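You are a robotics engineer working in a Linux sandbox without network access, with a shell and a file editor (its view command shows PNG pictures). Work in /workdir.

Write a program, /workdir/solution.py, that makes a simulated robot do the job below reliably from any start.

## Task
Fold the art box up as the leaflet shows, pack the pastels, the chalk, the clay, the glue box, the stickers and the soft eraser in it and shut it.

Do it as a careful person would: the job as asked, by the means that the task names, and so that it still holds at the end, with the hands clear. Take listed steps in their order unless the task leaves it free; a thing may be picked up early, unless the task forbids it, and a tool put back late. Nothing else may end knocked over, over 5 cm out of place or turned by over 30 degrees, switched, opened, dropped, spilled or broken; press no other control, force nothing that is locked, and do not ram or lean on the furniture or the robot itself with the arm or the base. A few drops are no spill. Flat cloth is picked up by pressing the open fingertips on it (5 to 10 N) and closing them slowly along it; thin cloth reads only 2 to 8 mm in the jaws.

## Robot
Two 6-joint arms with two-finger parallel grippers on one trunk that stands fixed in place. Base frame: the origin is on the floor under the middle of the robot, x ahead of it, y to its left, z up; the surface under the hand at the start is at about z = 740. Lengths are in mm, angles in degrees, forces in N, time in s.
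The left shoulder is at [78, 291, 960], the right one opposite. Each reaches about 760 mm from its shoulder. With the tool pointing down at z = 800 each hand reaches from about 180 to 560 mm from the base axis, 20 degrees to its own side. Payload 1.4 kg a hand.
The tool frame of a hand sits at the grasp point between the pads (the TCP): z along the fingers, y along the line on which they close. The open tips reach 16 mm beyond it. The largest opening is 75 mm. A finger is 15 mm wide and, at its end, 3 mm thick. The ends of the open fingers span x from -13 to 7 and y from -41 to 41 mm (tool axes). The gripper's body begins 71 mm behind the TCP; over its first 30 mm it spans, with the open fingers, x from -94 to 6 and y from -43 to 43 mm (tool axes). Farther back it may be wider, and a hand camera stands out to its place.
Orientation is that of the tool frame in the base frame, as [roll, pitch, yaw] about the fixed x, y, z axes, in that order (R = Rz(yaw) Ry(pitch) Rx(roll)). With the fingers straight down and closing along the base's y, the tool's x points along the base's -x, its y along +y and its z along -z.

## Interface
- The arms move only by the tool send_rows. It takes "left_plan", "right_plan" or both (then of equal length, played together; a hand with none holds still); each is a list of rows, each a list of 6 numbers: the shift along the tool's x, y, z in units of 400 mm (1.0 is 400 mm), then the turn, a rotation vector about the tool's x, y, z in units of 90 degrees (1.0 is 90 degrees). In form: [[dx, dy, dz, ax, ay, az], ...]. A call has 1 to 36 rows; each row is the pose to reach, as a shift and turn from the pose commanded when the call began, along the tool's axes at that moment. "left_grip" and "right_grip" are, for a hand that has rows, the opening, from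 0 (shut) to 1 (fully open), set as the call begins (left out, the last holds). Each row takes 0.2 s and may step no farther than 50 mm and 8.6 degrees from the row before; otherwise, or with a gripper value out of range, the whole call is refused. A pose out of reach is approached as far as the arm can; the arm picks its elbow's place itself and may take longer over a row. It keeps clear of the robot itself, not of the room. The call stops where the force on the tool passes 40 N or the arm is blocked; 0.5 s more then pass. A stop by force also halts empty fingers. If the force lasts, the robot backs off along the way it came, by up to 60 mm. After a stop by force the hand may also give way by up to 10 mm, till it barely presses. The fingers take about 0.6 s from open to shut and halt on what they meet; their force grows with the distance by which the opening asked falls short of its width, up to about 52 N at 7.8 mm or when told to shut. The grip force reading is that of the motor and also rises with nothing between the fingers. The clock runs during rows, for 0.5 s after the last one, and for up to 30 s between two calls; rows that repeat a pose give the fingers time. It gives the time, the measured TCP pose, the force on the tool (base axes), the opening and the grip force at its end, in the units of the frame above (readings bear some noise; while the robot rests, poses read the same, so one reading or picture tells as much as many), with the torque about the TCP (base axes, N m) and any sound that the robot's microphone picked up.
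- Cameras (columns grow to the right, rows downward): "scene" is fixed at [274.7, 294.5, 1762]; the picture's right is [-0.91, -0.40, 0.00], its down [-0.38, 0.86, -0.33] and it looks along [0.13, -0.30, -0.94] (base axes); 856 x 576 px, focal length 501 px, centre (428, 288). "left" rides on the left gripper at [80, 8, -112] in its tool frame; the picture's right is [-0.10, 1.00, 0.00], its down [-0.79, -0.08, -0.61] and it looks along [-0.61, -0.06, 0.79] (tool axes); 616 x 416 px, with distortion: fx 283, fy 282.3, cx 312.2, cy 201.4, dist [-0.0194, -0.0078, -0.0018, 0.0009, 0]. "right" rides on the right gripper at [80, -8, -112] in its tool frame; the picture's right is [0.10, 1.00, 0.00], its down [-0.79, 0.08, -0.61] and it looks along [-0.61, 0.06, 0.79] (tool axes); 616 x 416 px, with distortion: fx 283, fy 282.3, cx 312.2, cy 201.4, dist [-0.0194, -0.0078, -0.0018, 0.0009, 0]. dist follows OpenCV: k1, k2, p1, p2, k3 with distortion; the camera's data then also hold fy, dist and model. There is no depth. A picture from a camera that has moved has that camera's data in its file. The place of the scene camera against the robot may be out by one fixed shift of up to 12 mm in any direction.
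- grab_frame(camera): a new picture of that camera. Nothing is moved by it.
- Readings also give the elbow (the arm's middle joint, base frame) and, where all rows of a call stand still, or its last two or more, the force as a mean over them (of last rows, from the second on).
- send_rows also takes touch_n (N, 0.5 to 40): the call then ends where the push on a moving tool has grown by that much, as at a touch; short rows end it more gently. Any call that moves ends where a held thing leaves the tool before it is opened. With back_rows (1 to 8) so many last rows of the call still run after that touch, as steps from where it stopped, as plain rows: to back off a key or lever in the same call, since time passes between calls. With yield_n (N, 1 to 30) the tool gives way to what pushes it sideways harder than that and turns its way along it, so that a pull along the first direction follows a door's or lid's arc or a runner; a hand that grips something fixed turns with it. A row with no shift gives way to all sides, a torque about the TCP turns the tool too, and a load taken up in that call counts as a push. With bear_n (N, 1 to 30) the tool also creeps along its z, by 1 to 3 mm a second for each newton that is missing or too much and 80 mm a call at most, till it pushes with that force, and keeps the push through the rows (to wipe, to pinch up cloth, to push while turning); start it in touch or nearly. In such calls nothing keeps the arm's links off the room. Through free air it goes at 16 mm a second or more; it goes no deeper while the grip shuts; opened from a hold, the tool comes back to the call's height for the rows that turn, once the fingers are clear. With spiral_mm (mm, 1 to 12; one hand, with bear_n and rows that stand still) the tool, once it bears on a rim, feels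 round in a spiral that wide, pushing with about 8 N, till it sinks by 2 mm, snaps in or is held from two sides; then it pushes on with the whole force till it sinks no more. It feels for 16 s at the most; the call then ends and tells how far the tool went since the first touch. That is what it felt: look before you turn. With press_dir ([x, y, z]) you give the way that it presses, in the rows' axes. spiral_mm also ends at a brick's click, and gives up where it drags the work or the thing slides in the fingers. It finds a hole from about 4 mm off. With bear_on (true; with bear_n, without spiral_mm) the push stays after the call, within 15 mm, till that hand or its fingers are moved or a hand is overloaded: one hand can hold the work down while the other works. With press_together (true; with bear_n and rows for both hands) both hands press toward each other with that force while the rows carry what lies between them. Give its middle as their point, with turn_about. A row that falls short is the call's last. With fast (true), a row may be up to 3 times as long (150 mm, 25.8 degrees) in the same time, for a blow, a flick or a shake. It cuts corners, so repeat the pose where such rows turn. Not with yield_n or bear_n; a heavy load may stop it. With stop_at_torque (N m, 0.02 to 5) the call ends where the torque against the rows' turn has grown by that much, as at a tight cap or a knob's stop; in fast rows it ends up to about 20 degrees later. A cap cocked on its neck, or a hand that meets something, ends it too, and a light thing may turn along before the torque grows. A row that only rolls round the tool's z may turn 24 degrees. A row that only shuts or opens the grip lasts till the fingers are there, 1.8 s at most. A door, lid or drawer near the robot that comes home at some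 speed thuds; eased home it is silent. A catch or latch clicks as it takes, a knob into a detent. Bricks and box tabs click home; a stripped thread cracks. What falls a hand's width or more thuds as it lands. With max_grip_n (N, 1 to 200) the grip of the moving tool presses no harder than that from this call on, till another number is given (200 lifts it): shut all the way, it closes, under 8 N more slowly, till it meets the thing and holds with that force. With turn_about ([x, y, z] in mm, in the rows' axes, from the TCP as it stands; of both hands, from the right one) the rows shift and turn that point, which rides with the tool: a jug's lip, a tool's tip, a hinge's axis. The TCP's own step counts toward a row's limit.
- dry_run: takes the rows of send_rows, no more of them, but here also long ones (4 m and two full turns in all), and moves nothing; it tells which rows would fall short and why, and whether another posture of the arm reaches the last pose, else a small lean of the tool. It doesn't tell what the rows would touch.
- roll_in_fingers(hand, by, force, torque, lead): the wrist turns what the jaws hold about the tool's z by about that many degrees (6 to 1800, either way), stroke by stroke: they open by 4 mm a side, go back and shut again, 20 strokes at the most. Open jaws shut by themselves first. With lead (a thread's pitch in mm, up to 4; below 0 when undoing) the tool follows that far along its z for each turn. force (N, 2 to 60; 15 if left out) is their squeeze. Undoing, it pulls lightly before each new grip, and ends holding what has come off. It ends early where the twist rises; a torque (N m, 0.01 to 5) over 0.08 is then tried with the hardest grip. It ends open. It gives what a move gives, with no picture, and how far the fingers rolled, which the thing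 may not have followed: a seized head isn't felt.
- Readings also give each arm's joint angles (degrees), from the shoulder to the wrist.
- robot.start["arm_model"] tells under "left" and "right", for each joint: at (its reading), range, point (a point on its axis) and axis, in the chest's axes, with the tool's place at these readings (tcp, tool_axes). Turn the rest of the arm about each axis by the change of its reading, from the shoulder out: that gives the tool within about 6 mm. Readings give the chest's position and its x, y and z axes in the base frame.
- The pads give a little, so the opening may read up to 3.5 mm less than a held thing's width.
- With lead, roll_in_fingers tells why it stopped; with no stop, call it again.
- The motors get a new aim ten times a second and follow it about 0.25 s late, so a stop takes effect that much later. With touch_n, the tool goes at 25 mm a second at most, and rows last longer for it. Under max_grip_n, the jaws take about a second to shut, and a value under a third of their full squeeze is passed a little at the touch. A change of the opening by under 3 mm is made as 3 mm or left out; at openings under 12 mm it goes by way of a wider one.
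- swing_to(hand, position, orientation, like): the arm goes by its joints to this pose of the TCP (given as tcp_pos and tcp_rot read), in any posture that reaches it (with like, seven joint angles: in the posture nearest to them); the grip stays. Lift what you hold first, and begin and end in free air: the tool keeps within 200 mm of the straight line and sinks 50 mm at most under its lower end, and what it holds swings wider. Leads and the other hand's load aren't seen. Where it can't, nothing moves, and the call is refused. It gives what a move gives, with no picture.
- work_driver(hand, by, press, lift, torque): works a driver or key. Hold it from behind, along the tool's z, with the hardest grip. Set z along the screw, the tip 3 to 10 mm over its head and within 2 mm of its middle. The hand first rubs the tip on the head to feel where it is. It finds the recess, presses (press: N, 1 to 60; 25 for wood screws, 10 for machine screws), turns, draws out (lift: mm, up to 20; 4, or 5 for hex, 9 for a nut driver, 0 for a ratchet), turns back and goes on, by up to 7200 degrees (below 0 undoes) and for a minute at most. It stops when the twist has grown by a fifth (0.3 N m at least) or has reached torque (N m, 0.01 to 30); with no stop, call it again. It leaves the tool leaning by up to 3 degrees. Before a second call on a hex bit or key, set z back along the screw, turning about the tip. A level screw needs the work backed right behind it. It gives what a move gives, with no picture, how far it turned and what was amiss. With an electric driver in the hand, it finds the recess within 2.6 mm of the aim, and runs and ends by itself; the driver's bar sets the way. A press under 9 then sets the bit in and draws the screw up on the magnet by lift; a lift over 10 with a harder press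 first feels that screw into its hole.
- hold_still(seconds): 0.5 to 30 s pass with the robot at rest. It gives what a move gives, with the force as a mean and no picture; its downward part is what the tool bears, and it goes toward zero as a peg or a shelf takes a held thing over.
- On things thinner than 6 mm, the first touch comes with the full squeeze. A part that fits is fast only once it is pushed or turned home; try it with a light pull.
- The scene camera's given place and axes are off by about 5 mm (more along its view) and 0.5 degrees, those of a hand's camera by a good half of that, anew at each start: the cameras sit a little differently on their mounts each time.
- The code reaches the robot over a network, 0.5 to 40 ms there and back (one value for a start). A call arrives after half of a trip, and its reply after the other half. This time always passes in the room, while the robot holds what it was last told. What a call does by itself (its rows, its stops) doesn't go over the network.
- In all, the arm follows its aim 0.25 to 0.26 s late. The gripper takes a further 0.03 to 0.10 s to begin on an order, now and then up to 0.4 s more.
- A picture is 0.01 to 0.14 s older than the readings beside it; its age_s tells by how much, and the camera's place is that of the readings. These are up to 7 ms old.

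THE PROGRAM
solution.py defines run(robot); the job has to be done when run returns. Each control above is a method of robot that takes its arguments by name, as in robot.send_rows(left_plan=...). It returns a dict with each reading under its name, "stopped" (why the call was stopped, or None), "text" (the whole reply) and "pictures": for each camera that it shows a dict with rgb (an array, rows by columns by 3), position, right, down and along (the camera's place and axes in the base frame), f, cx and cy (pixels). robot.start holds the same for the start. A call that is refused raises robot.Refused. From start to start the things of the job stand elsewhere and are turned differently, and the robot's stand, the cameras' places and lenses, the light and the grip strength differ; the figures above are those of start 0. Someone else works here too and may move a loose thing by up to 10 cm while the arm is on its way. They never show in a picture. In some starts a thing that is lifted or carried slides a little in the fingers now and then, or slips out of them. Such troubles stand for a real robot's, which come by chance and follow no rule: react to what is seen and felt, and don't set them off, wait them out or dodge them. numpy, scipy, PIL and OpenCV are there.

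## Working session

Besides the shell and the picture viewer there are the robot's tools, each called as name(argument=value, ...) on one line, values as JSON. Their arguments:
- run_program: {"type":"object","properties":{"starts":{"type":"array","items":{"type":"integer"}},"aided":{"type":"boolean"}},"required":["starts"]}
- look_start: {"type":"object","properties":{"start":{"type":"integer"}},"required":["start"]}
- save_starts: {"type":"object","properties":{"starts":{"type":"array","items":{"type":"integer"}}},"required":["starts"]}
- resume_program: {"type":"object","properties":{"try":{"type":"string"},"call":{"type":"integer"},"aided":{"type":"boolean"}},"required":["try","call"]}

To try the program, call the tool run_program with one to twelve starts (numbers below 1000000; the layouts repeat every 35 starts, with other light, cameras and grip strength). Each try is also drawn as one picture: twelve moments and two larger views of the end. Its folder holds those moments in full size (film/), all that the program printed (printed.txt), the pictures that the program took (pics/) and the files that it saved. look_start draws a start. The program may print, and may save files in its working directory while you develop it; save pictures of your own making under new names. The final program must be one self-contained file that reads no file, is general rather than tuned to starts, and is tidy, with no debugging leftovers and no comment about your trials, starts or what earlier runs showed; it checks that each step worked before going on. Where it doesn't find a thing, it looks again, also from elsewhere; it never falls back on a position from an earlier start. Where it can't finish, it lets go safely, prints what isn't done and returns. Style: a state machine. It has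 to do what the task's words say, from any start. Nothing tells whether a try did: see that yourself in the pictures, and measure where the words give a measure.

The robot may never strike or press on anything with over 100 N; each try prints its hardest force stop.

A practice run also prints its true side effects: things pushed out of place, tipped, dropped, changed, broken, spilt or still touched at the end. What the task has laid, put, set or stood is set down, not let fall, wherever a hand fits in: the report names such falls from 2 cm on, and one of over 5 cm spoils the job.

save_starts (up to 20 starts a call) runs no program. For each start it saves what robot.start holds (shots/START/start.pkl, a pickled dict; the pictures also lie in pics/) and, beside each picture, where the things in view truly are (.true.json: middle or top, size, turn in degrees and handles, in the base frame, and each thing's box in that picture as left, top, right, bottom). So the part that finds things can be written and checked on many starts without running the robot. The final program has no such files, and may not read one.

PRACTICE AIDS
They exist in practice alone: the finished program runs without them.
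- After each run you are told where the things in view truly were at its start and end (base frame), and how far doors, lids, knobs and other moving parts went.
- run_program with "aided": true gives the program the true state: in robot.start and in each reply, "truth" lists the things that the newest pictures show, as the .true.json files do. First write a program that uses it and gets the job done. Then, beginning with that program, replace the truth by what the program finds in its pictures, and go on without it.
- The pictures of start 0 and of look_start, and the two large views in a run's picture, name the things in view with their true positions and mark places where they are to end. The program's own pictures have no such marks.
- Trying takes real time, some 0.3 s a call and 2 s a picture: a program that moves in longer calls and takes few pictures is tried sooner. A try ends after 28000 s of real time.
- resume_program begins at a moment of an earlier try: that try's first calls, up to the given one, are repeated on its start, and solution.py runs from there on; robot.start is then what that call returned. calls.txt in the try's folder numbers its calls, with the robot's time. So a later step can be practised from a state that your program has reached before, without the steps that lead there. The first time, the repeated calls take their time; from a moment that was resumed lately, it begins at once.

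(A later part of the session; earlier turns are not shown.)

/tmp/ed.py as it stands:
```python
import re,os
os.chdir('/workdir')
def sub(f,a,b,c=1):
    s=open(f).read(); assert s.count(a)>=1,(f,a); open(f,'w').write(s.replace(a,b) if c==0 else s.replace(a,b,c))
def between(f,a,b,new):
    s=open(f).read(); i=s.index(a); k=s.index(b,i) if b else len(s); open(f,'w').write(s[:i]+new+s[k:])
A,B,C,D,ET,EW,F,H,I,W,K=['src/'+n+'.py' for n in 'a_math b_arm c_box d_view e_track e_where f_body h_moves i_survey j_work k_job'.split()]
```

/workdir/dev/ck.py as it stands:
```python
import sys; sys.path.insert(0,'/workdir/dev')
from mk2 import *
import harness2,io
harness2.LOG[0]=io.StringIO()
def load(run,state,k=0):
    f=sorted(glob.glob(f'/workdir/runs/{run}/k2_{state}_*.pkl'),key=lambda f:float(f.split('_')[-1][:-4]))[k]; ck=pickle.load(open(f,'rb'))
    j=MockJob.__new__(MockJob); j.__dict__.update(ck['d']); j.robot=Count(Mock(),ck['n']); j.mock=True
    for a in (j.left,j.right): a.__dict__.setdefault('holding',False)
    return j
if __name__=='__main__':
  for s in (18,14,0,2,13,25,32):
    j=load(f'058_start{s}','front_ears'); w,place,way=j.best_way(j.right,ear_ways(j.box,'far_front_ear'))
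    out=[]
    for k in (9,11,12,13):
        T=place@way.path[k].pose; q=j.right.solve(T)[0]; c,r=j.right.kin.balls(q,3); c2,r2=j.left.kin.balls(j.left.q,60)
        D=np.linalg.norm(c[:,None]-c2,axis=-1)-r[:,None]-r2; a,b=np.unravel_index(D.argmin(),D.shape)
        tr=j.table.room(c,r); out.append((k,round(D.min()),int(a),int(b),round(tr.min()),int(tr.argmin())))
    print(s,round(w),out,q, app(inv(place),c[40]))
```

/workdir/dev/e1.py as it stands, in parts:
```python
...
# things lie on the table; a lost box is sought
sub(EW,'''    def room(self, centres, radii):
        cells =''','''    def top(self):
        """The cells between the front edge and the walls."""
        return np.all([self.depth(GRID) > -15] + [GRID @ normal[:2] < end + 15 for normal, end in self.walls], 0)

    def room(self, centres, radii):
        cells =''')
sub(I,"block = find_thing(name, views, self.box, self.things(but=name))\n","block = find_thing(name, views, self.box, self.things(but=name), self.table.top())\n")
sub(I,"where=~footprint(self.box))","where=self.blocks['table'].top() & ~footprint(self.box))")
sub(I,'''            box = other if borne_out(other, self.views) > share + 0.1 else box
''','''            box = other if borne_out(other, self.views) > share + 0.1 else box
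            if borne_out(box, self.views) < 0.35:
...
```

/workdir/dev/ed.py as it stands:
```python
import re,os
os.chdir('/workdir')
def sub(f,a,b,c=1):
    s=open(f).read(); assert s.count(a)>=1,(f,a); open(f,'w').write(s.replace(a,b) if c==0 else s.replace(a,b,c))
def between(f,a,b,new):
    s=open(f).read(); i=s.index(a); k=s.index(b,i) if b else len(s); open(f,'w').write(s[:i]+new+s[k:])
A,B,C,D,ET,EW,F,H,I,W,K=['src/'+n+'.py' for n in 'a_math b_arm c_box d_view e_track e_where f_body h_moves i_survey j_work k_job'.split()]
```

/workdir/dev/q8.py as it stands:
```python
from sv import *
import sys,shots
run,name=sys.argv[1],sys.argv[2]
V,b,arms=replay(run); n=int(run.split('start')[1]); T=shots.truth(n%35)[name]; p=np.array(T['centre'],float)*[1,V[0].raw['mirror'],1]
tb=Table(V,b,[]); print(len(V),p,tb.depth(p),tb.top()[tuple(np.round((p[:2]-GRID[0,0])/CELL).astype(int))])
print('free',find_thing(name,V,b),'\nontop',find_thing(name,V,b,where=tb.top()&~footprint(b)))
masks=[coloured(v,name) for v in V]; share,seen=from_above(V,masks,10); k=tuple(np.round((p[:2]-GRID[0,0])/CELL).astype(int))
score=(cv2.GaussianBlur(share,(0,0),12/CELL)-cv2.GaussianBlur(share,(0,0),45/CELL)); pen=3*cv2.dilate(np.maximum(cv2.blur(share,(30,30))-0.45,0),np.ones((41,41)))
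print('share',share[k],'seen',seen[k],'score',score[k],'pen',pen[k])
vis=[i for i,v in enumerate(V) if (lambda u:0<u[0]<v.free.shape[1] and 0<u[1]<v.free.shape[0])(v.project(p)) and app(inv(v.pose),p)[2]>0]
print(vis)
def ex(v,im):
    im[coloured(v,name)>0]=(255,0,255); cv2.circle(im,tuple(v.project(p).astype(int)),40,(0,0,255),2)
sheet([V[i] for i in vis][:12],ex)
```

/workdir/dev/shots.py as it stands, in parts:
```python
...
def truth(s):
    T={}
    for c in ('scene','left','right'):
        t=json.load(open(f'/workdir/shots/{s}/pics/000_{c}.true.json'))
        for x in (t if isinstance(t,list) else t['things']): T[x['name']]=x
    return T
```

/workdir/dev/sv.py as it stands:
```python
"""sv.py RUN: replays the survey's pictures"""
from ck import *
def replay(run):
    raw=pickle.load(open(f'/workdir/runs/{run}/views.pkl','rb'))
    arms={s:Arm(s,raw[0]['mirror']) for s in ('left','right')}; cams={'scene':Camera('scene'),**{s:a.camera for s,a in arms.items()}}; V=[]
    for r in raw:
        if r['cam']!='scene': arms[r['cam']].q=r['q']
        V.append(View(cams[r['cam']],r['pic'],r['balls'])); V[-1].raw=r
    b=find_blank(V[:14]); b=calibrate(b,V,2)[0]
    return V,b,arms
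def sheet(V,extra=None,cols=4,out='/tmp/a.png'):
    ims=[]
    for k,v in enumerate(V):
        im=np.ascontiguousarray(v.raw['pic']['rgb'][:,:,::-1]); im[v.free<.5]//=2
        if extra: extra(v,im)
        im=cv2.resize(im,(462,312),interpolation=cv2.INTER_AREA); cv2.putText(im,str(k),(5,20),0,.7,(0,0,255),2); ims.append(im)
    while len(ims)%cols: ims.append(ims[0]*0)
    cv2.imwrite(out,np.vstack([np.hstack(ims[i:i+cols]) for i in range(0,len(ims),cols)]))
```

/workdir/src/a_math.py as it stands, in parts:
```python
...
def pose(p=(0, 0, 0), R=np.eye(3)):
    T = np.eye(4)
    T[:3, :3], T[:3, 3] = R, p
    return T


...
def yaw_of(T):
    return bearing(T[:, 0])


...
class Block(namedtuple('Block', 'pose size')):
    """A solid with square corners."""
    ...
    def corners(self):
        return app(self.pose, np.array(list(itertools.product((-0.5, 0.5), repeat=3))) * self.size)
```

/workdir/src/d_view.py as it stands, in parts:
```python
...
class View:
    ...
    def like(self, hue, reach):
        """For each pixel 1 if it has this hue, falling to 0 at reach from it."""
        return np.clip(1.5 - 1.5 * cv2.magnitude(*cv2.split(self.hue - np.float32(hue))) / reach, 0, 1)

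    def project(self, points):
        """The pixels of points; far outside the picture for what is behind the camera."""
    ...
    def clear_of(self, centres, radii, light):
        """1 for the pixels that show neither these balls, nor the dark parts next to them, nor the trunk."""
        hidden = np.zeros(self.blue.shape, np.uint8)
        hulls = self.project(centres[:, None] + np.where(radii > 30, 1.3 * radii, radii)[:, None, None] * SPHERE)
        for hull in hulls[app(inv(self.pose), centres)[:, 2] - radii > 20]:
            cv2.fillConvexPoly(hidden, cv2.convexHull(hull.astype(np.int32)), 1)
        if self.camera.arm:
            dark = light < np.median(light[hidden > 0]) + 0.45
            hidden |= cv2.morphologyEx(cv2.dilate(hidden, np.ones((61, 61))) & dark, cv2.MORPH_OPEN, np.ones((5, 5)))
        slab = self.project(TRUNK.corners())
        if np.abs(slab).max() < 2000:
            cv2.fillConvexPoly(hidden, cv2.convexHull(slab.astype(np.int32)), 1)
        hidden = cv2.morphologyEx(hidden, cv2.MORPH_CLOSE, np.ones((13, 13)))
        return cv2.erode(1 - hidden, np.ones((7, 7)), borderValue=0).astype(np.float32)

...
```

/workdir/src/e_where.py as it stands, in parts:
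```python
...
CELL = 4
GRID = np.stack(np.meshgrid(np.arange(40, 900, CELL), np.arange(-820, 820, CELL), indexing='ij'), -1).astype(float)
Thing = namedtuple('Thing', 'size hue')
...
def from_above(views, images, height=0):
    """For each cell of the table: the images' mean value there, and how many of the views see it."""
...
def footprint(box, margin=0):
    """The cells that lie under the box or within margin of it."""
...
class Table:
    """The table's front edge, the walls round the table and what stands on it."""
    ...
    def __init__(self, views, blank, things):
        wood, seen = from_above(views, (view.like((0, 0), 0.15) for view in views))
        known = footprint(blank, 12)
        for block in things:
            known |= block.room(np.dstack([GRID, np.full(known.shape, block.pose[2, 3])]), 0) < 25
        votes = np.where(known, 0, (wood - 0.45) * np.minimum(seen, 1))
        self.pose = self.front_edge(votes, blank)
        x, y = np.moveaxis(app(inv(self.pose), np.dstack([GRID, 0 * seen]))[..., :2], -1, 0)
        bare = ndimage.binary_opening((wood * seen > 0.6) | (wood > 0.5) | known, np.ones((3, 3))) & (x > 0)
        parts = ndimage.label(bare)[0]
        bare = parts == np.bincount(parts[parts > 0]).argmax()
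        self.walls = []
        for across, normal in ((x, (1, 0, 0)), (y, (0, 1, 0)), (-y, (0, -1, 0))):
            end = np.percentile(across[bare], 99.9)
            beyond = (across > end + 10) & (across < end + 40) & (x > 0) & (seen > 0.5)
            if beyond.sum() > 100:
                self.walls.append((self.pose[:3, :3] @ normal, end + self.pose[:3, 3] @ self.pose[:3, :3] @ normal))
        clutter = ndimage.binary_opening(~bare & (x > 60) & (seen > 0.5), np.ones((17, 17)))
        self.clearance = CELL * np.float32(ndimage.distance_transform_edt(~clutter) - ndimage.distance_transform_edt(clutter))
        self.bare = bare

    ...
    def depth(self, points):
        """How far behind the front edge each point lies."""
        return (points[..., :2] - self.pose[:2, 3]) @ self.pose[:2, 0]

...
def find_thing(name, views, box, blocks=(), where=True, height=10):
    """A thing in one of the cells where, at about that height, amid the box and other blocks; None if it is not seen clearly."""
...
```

View /tmp/a.png

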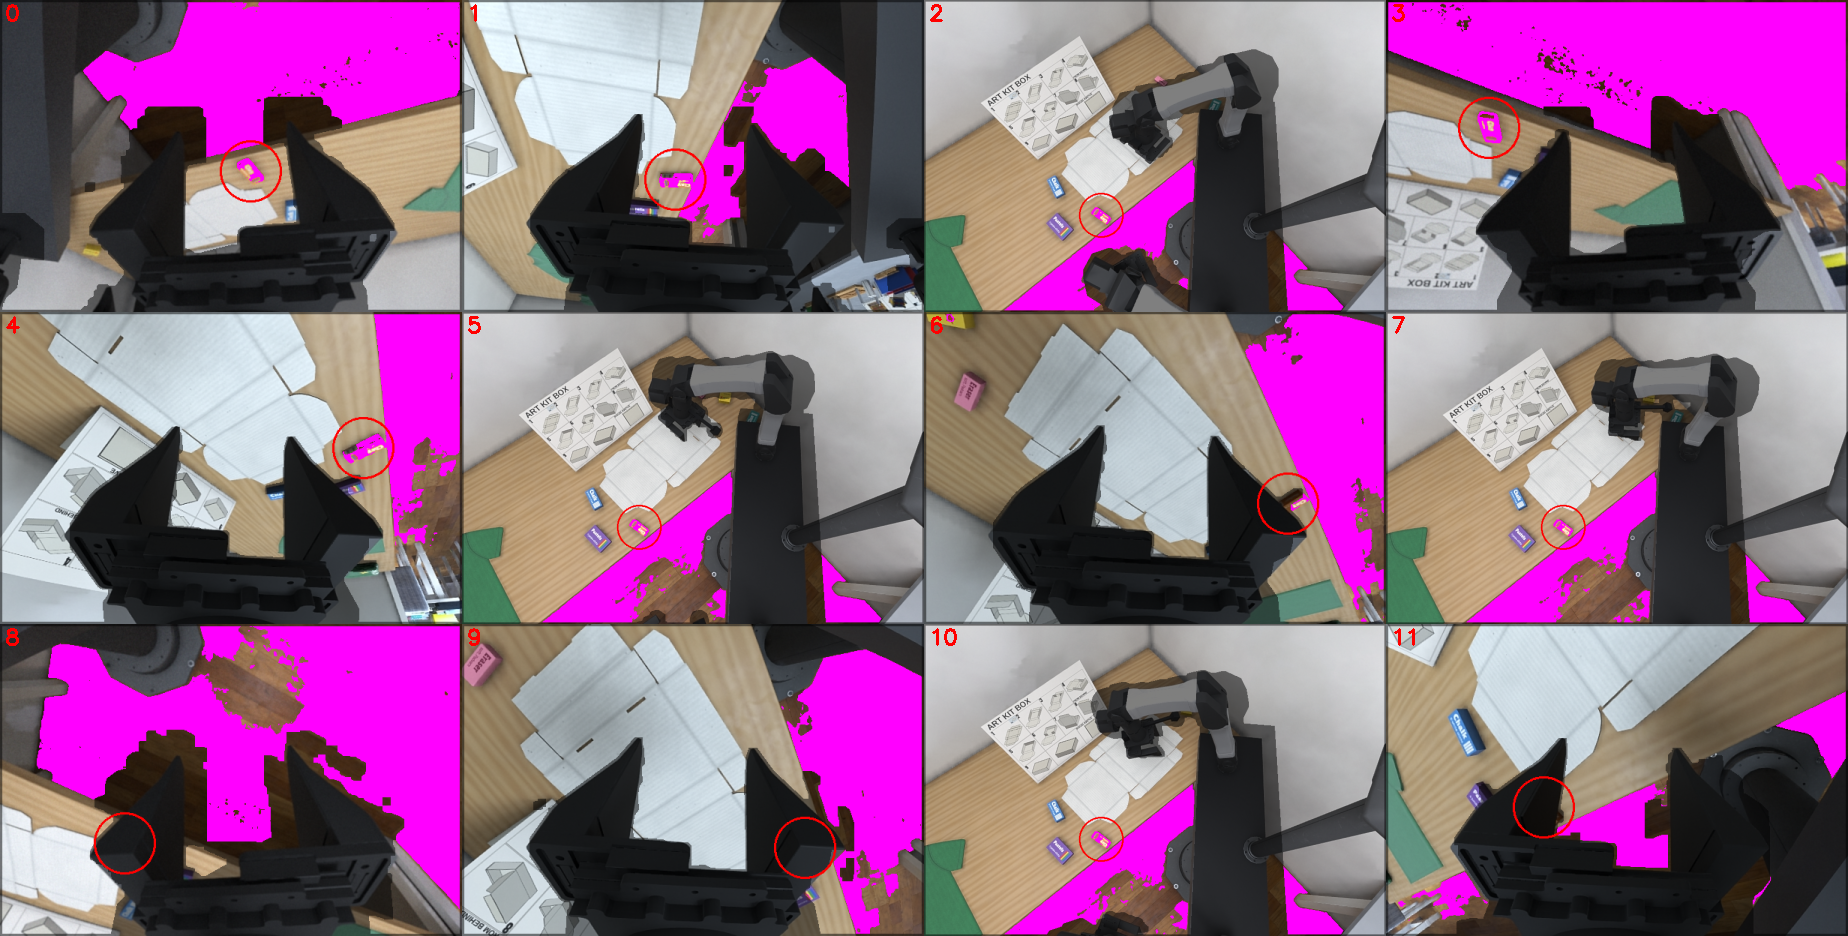

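```bash
cd /workdir/dev; sed -n 1,98p ../src/d_view.py; python3 q8.py 069_start7 stickers
```

```text
# ---------------------------------------------------------------- pictures

# A hue is (log red / green, log blue / green). All but the wood's own are taken relative to the table's wood.
WOOD_HUE, CARD_HUE = np.array([0.21, -0.34]), np.array([-0.2, 0.29])


def twist(v):
    """The motion of a small shift and a turn in degrees."""
    return pose(v[:3], rotv(np.radians(v[3:])))


def untwist(T):
    return np.r_[T[:3, 3], np.degrees(logr(T[:3, :3]))]


def sample(image, pixels):
    """An image's values at a grid of places between its pixels."""
    return cv2.remap(image, pixels.astype(np.float32), None, cv2.INTER_LINEAR, borderMode=cv2.BORDER_CONSTANT)


def reflected(picture):
    """A picture and its camera's data as they would be in the mirrored room."""
    flip, rgb = np.array([1, -1, 1]), picture['rgb'][:, ::-1]
    return {**picture, 'rgb': rgb, 'cx': rgb.shape[1] - 1 - picture['cx'], 'position': picture['position'] * flip,
            'along': picture['along'] * flip, 'right': -picture['right'] * flip,
            'dist': picture.get('dist', np.zeros(5)) * [1, 1, 1, -1, 1]}


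class Camera:
    """A camera, what its given place is off by, and the hue that wood has in its pictures."""

    def __init__(self, name, arm=None):
        self.name, self.arm, self.mount, self.wood = name, arm, np.zeros(6), None
        self.seat = self.latest = None  # its pose in the tool frame, and its latest view
        self.wobble = np.repeat([1.5, 0.35] if arm else [0.7, 0.05], 3)  # how far off a single picture may be


class View:
    """A picture, the pose that it was taken from, and which of its pixels are not hidden by the robot."""

    def __init__(self, camera, picture, balls):
        self.camera, self.q = camera, camera.arm and camera.arm.q
        self.given = pose(picture['position'], aim(picture['along'], picture['right']))
        self.focal = np.array([picture['f'], picture.get('fy', picture['f'])])
        self.centre, self.distortion = np.array([picture['cx'], picture['cy']]), picture.get('dist', np.zeros(5))
        self.pose = self.expected()
        if camera.arm:
            camera.seat = inv(camera.arm.kin.forward(self.q)) @ self.pose
        camera.latest = self
        rgb = np.ascontiguousarray(picture['rgb'], np.float32)
        self.blue = cv2.GaussianBlur(rgb[..., 2], (0, 0), 0.7)
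        red, light, blue = cv2.split(np.log(cv2.GaussianBlur(rgb, (0, 0), 1) + 4))
        hue = cv2.merge([red - light, blue - light])
        self.free = self.clear_of(*balls, light)
        if camera.wood is None:
            camera.wood = self.wood_hue(hue)
        self.hue = (hue - camera.wood).astype(np.float16)
        self.card, wood = self.like(CARD_HUE, 0.3), self.like((0, 0), 0.15)
        light -= np.median(np.r_[light[::4, ::4][wood[::4, ::4] > 0.9], 4.8])
        self.blank = (self.card * np.clip(light / 0.15 + 1, 0, 1) - wood).astype(np.float16)  # 1 on lit card, -1 on wood

    def expected(self, mount=None, kin=None):
        """The camera's pose by the calibration."""
        arm, T = self.camera.arm, self.given @ twist(self.camera.mount if mount is None else mount)
        return T if arm is None else (kin or arm.kin).forward(self.q) @ inv(arm.plain.forward(self.q)) @ T

    def wood_hue(self, hue):
        """The hue, near the usual one, that much of the table ahead has, with the card's hue beside it."""
        pixels = self.project(np.stack(np.meshgrid(range(350, 700, 8), range(-400, 400, 8), [TABLE]), -1)[:, :, 0])
        hues = sample(hue, pixels)[sample(self.free, pixels) > 0.9]

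        def near(middle, radius):
            return hues[np.linalg.norm(hues - middle, axis=1) < radius]

        wood = max(WOOD_HUE + list(itertools.product(np.arange(-0.2, 0.21, 0.02), repeat=2)),
                   key=lambda wood: len(near(wood, 0.04)) ** 0.5 + 0.7 * len(near(wood + CARD_HUE, 0.05)) ** 0.5)
        return np.median(np.vstack([near(wood, 0.06), wood]), 0)

    def like(self, hue, reach):
        """For each pixel 1 if it has this hue, falling to 0 at reach from it."""
        return np.clip(1.5 - 1.5 * cv2.magnitude(*cv2.split(self.hue - np.float32(hue))) / reach, 0, 1)

    def project(self, points):
        """The pixels of points; far outside the picture for what is behind the camera."""
        x, y, z = np.moveaxis(app(inv(self.pose), points), -1, 0)
        x, y = np.where(z > 20, x / np.maximum(z, 20), 9), y / np.maximum(z, 20)
        k1, k2, p1, p2, k3 = self.distortion
        r = np.minimum(x * x + y * y, 3)
        gain = 1 + r * (k1 + r * (k2 + r * k3))
        bent = x * gain + 2 * p1 * x * y + p2 * (r + 2 * x * x), y * gain + p1 * (r + 2 * y * y) + 2 * p2 * x * y
        return np.stack(bent, -1) * self.focal + self.centre

    def clear_of(self, centres, radii, light):
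        """1 for the pixels that show neither these balls, nor the dark parts next to them, nor the trunk."""
        hidden = np.zeros(self.blue.shape, np.uint8)
        hulls = self.project(centres[:, None] + np.where(radii > 30, 1.3 * radii, radii)[:, None, None] * SPHERE)
36 [  67. -482.  750.] 80.20162287141459 True
free None 
ontop None
share 0.0 seen 4.521523057646213 score -0.003155347 pen 0.0
[0, 2, 7, 10, 13, 15, 19, 20, 26, 29, 31, 32, 34, 35]
```

View /tmp/a.png

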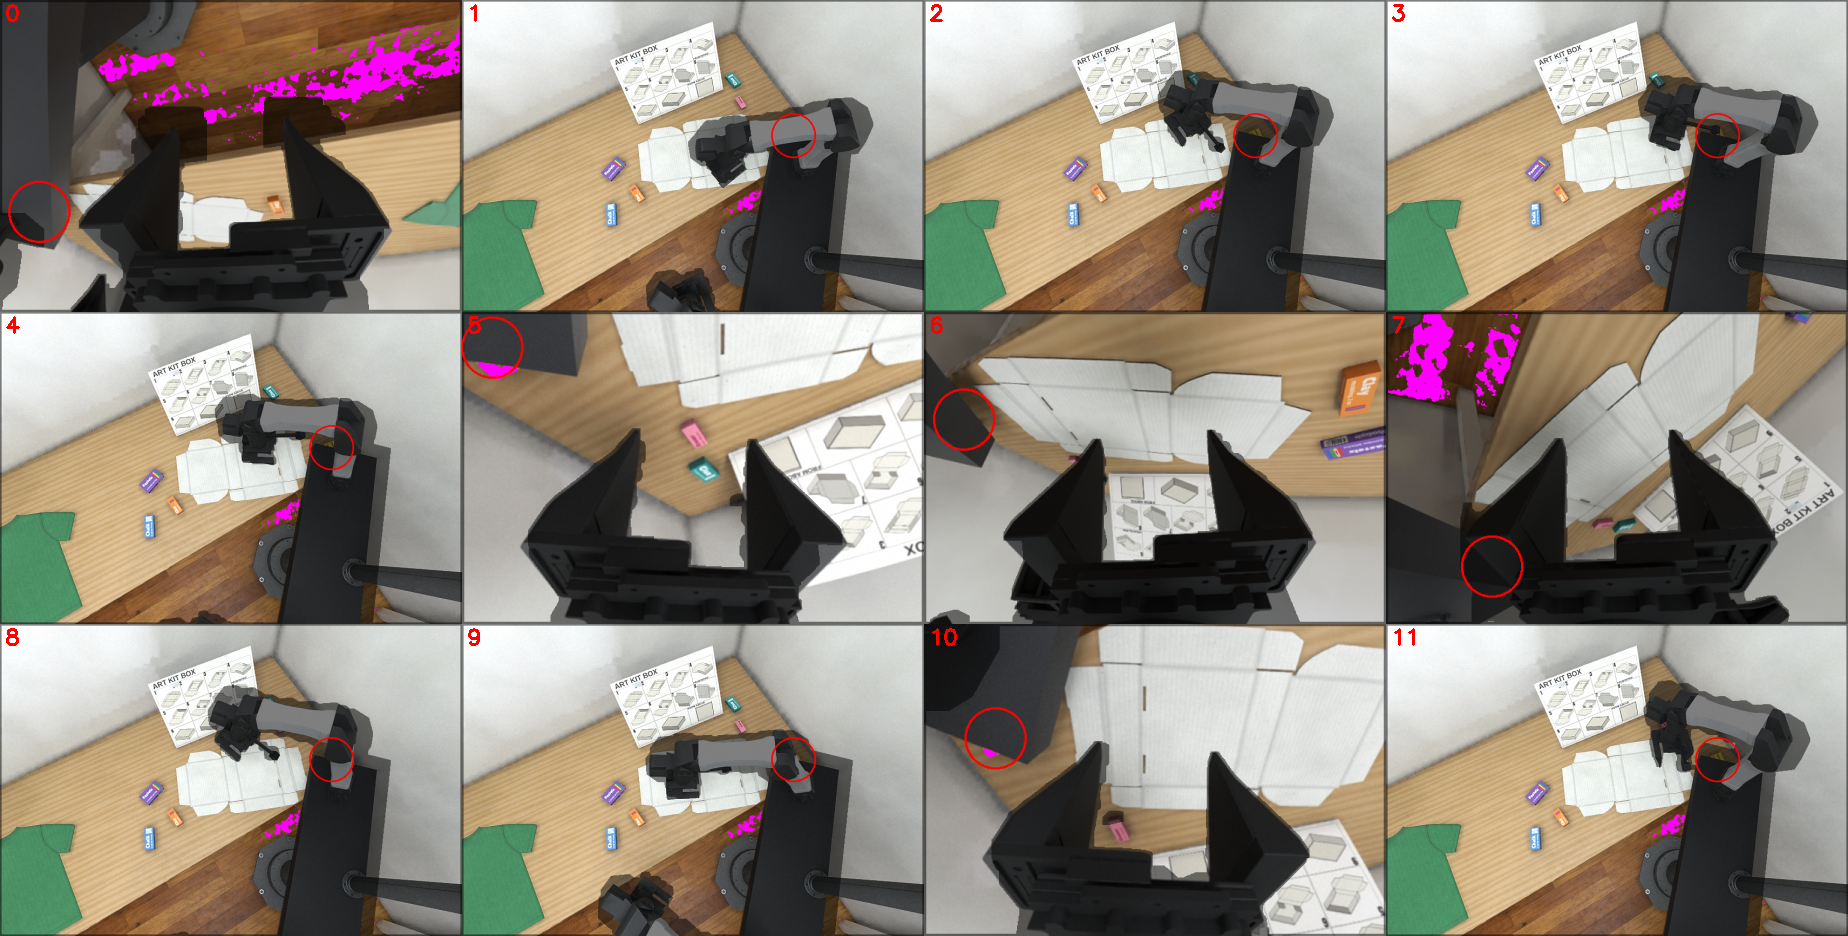

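```bash
cd /workdir/dev; cat > e2.py <<'E'
from ed import *
sub(D,"    def clear_of(self",'''    def meets(self, block):
        """1 for the pixels whose rays meet a block."""
        height, width = self.blue.shape
        flat = (np.stack(np.meshgrid(np.arange(1.5, width, 4), np.arange(1.5, height, 4)), -1) - self.centre) / self.focal
        r, T = (flat ** 2).sum(-1), inv(block.pose) @ self.pose
        rays = np.dstack([flat, 1 + r * (self.distortion[0] + r * self.distortion[1])]) @ T[:3, :3].T
        ends = np.array([(side * np.asarray(block.size) / 2 - T[:3, 3]) / rays for side in (-1, 1)])
        return cv2.resize(np.float32(ends.max(0).min(-1) > np.maximum(ends.min(0).max(-1), 0)), (width, height))

    def only(self, pixels):
        """The same view with only these pixels, less those that the trunk hides."""
        view = copy.copy(self)
        view.free = self.free * (pixels - self.meets(Block(TRUNK.pose, np.add(TRUNK.size, 8))) > 0.5)
        return view

    def clear_of(self''')
sub(D,'''        slab = self.project(TRUNK.corners())
        if np.abs(slab).max() < 2000:
            cv2.fillConvexPoly(hidden, cv2.convexHull(slab.astype(np.int32)), 1)
''','''        slab = self.project(TRUNK.corners())
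        if np.abs(slab).max() < 2000:
            cv2.fillConvexPoly(hidden, cv2.convexHull(slab.astype(np.int32)), 1)
''')
sub(EW,"np.arange(40, 900, CELL)","np.arange(-20, 900, CELL)")
sub(EW,"        wood, seen = from_above(views, (view.like((0, 0), 0.15) for view in views))","        wood, seen = from_above([view.only(1) for view in views], (view.like((0, 0), 0.15) for view in views))")
between(EW,"    def top(self):\n        \"\"\"The cells","    def room(self, centres",'''    def top(self):
        """The cells between the front edge and the walls."""
        return np.all([self.depth(GRID) > 10] + [GRID @ normal[:2] < end + 15 for normal, end in self.walls], 0)

    def crop(self, views, box):
        """The same views without what lies before the table's edge, but for the box."""
        blocks = Block(self.pose @ pose([1003, 0, 0]), (2000, 4000, 1)), Block(up(box.floor, 25), (203, 173, 50))
        return [view.only(np.maximum(*map(view.meets, blocks))) for view in views]

''')
E
python3 e2.py; cat treg.py | head -40; cat > q9.py <<'E'
from sv import *
import sys,shots
ims=[]
for run in sys.argv[1:]:
    V,b,arms=replay(run); n=int(run.split('start')[1]); tb=Table(V,b,[]); t0=time.time(); C=tb.crop(V,b); print('crop',time.time()-t0)
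    out=[]
    for name in THINGS:
        T=shots.truth(n%35).get(name); f=find_thing(name,C,b,where=tb.top()&~footprint(b))
        out.append((name,f and T and (f.pose[:2,3]-np.array(T['centre'][:2])*[1,V[0].raw['mirror']]).round().tolist()))
    print(run,out,tb.pose[:2,3],yaw_of(tb.pose),tb.walls)
    wood,seen=from_above(C,(v.like((0,0),.15) for v in C))
    im=np.dstack([tb.top()*80+(tb.clearance<0)*170,np.clip(wood*seen,0,1)*255,np.clip(seen,0,1)*200]).astype(np.uint8); ims.append(cv2.resize(im[::-1,::-1],None,fx=2,fy=2,interpolation=0))
cv2.imwrite('/tmp/a.png',np.hstack(ims))
E
python3 q9.py 069_start7 069_start4
```

```text
"""treg.py [RUN/thing_N ...]: the thing finder on saved searches"""
from th import *
def truth_blocks(T,but):
    out=[]
    for n,t in T.items():
        if n in THINGS and n!=but:
            out.append(Block(pose(t['centre'],Rz(t['yaw'])),THINGS[n].size))
    return out
def one(f):
    d,V=views(f); T={t['name']:t for v in V for t in v.raw['truth']}; name=d['name']; t=T.get(name)
    if t is None: return f,name,'not in truth',None
    if 'box' in d: box,blocks,sh=d['box'],d['blocks'],d['shift']
    else:
        fl=floor_from(T,None)
        if fl is None: return f,name,'no box',None
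        box=Box(fl,{NAME[n]:x['now'] for n,x in T.items() if 'now' in x and n in NAME}); blocks=truth_blocks(T,name); sh=np.eye(4)
    c=np.array(t['centre']); t0=time.process_time()
    near=np.linalg.norm(GRID-c[:2],axis=-1)<160
    b=find_thing(name,V,box,blocks,near,c[2]-TABLE)
    if b is None: return f,name,len(V),'NONE',c
    e=b.pose[:3,3]-app(sh,c); a=wrap(yaw_of(b.pose)-t['yaw'],90 if name=='stickers' else 180)
    bad=np.linalg.norm(e[:2])>8 or abs(a)>6 or abs(e[2])>4 or b.size!=THINGS[name].size
    return f,name,len(V),'BAD' if bad else 'ok',e,round(a),b.size,t.get('tilt'),lies_flat(b,blocks),round(time.process_time()-t0,1)
if __name__=='__main__':
    fs=sys.argv[1:] or sorted(f[14:-4] for f in glob.glob('/workdir/runs/*/thing_*.pkl'))
    E=[];ts=[]
    with multiprocessing.Pool(2) as p:
        for r in p.imap(one,fs):
            if r[3]=='ok': E.append([*r[4],r[5]]); ts.append(r[-1])
            if r[3]!='ok' or len(fs)<20 or not r[-2]: print(*r,flush=True)
    print(len(E),'of',len(fs),'ok; mean',np.mean(E,0),'sd',np.std(E,0),'cpu',np.mean(ts),max(ts))
crop 0.3092954158782959Traceback (most recent call last):
  File "/workdir/dev/q9.py", line 8, in <module>
    T=shots.truth(n%35).get(name); f=find_thing(name,C,b,where=tb.top()&~footprint(b))
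                                     ~~~~~~~~~~^^^^^^^^^^^^^^^^^^^^^^^^^^^^^^^^^^^^^^^
  File "/workdir/src/e_where.py", line 208, in find_thing
    size, masks = THINGS[name].size, [coloured(view, name) for view in views]
                                      ~~~~~~~~^^^^^^^^^^^^
  File "/workdir/src/e_where.py", line 135, in coloured
    return ((view.like(hue, reach) + view.like(0.65 * hue, 0.45 * reach)) * view.free > 0).astype(np.uint8)
             ~~~~~~~~~^^^^^^^^^^^^
  File "/workdir/src/d_view.py", line 83, in like
    return np.clip(1.5 - 1.5 * cv2.magnitude(*cv2.split(self.hue - np.float32(hue))) / reach, 0, 1)
                                                        ^^^^^^^^
AttributeError: 'View' object has no attribute 'hue'
```

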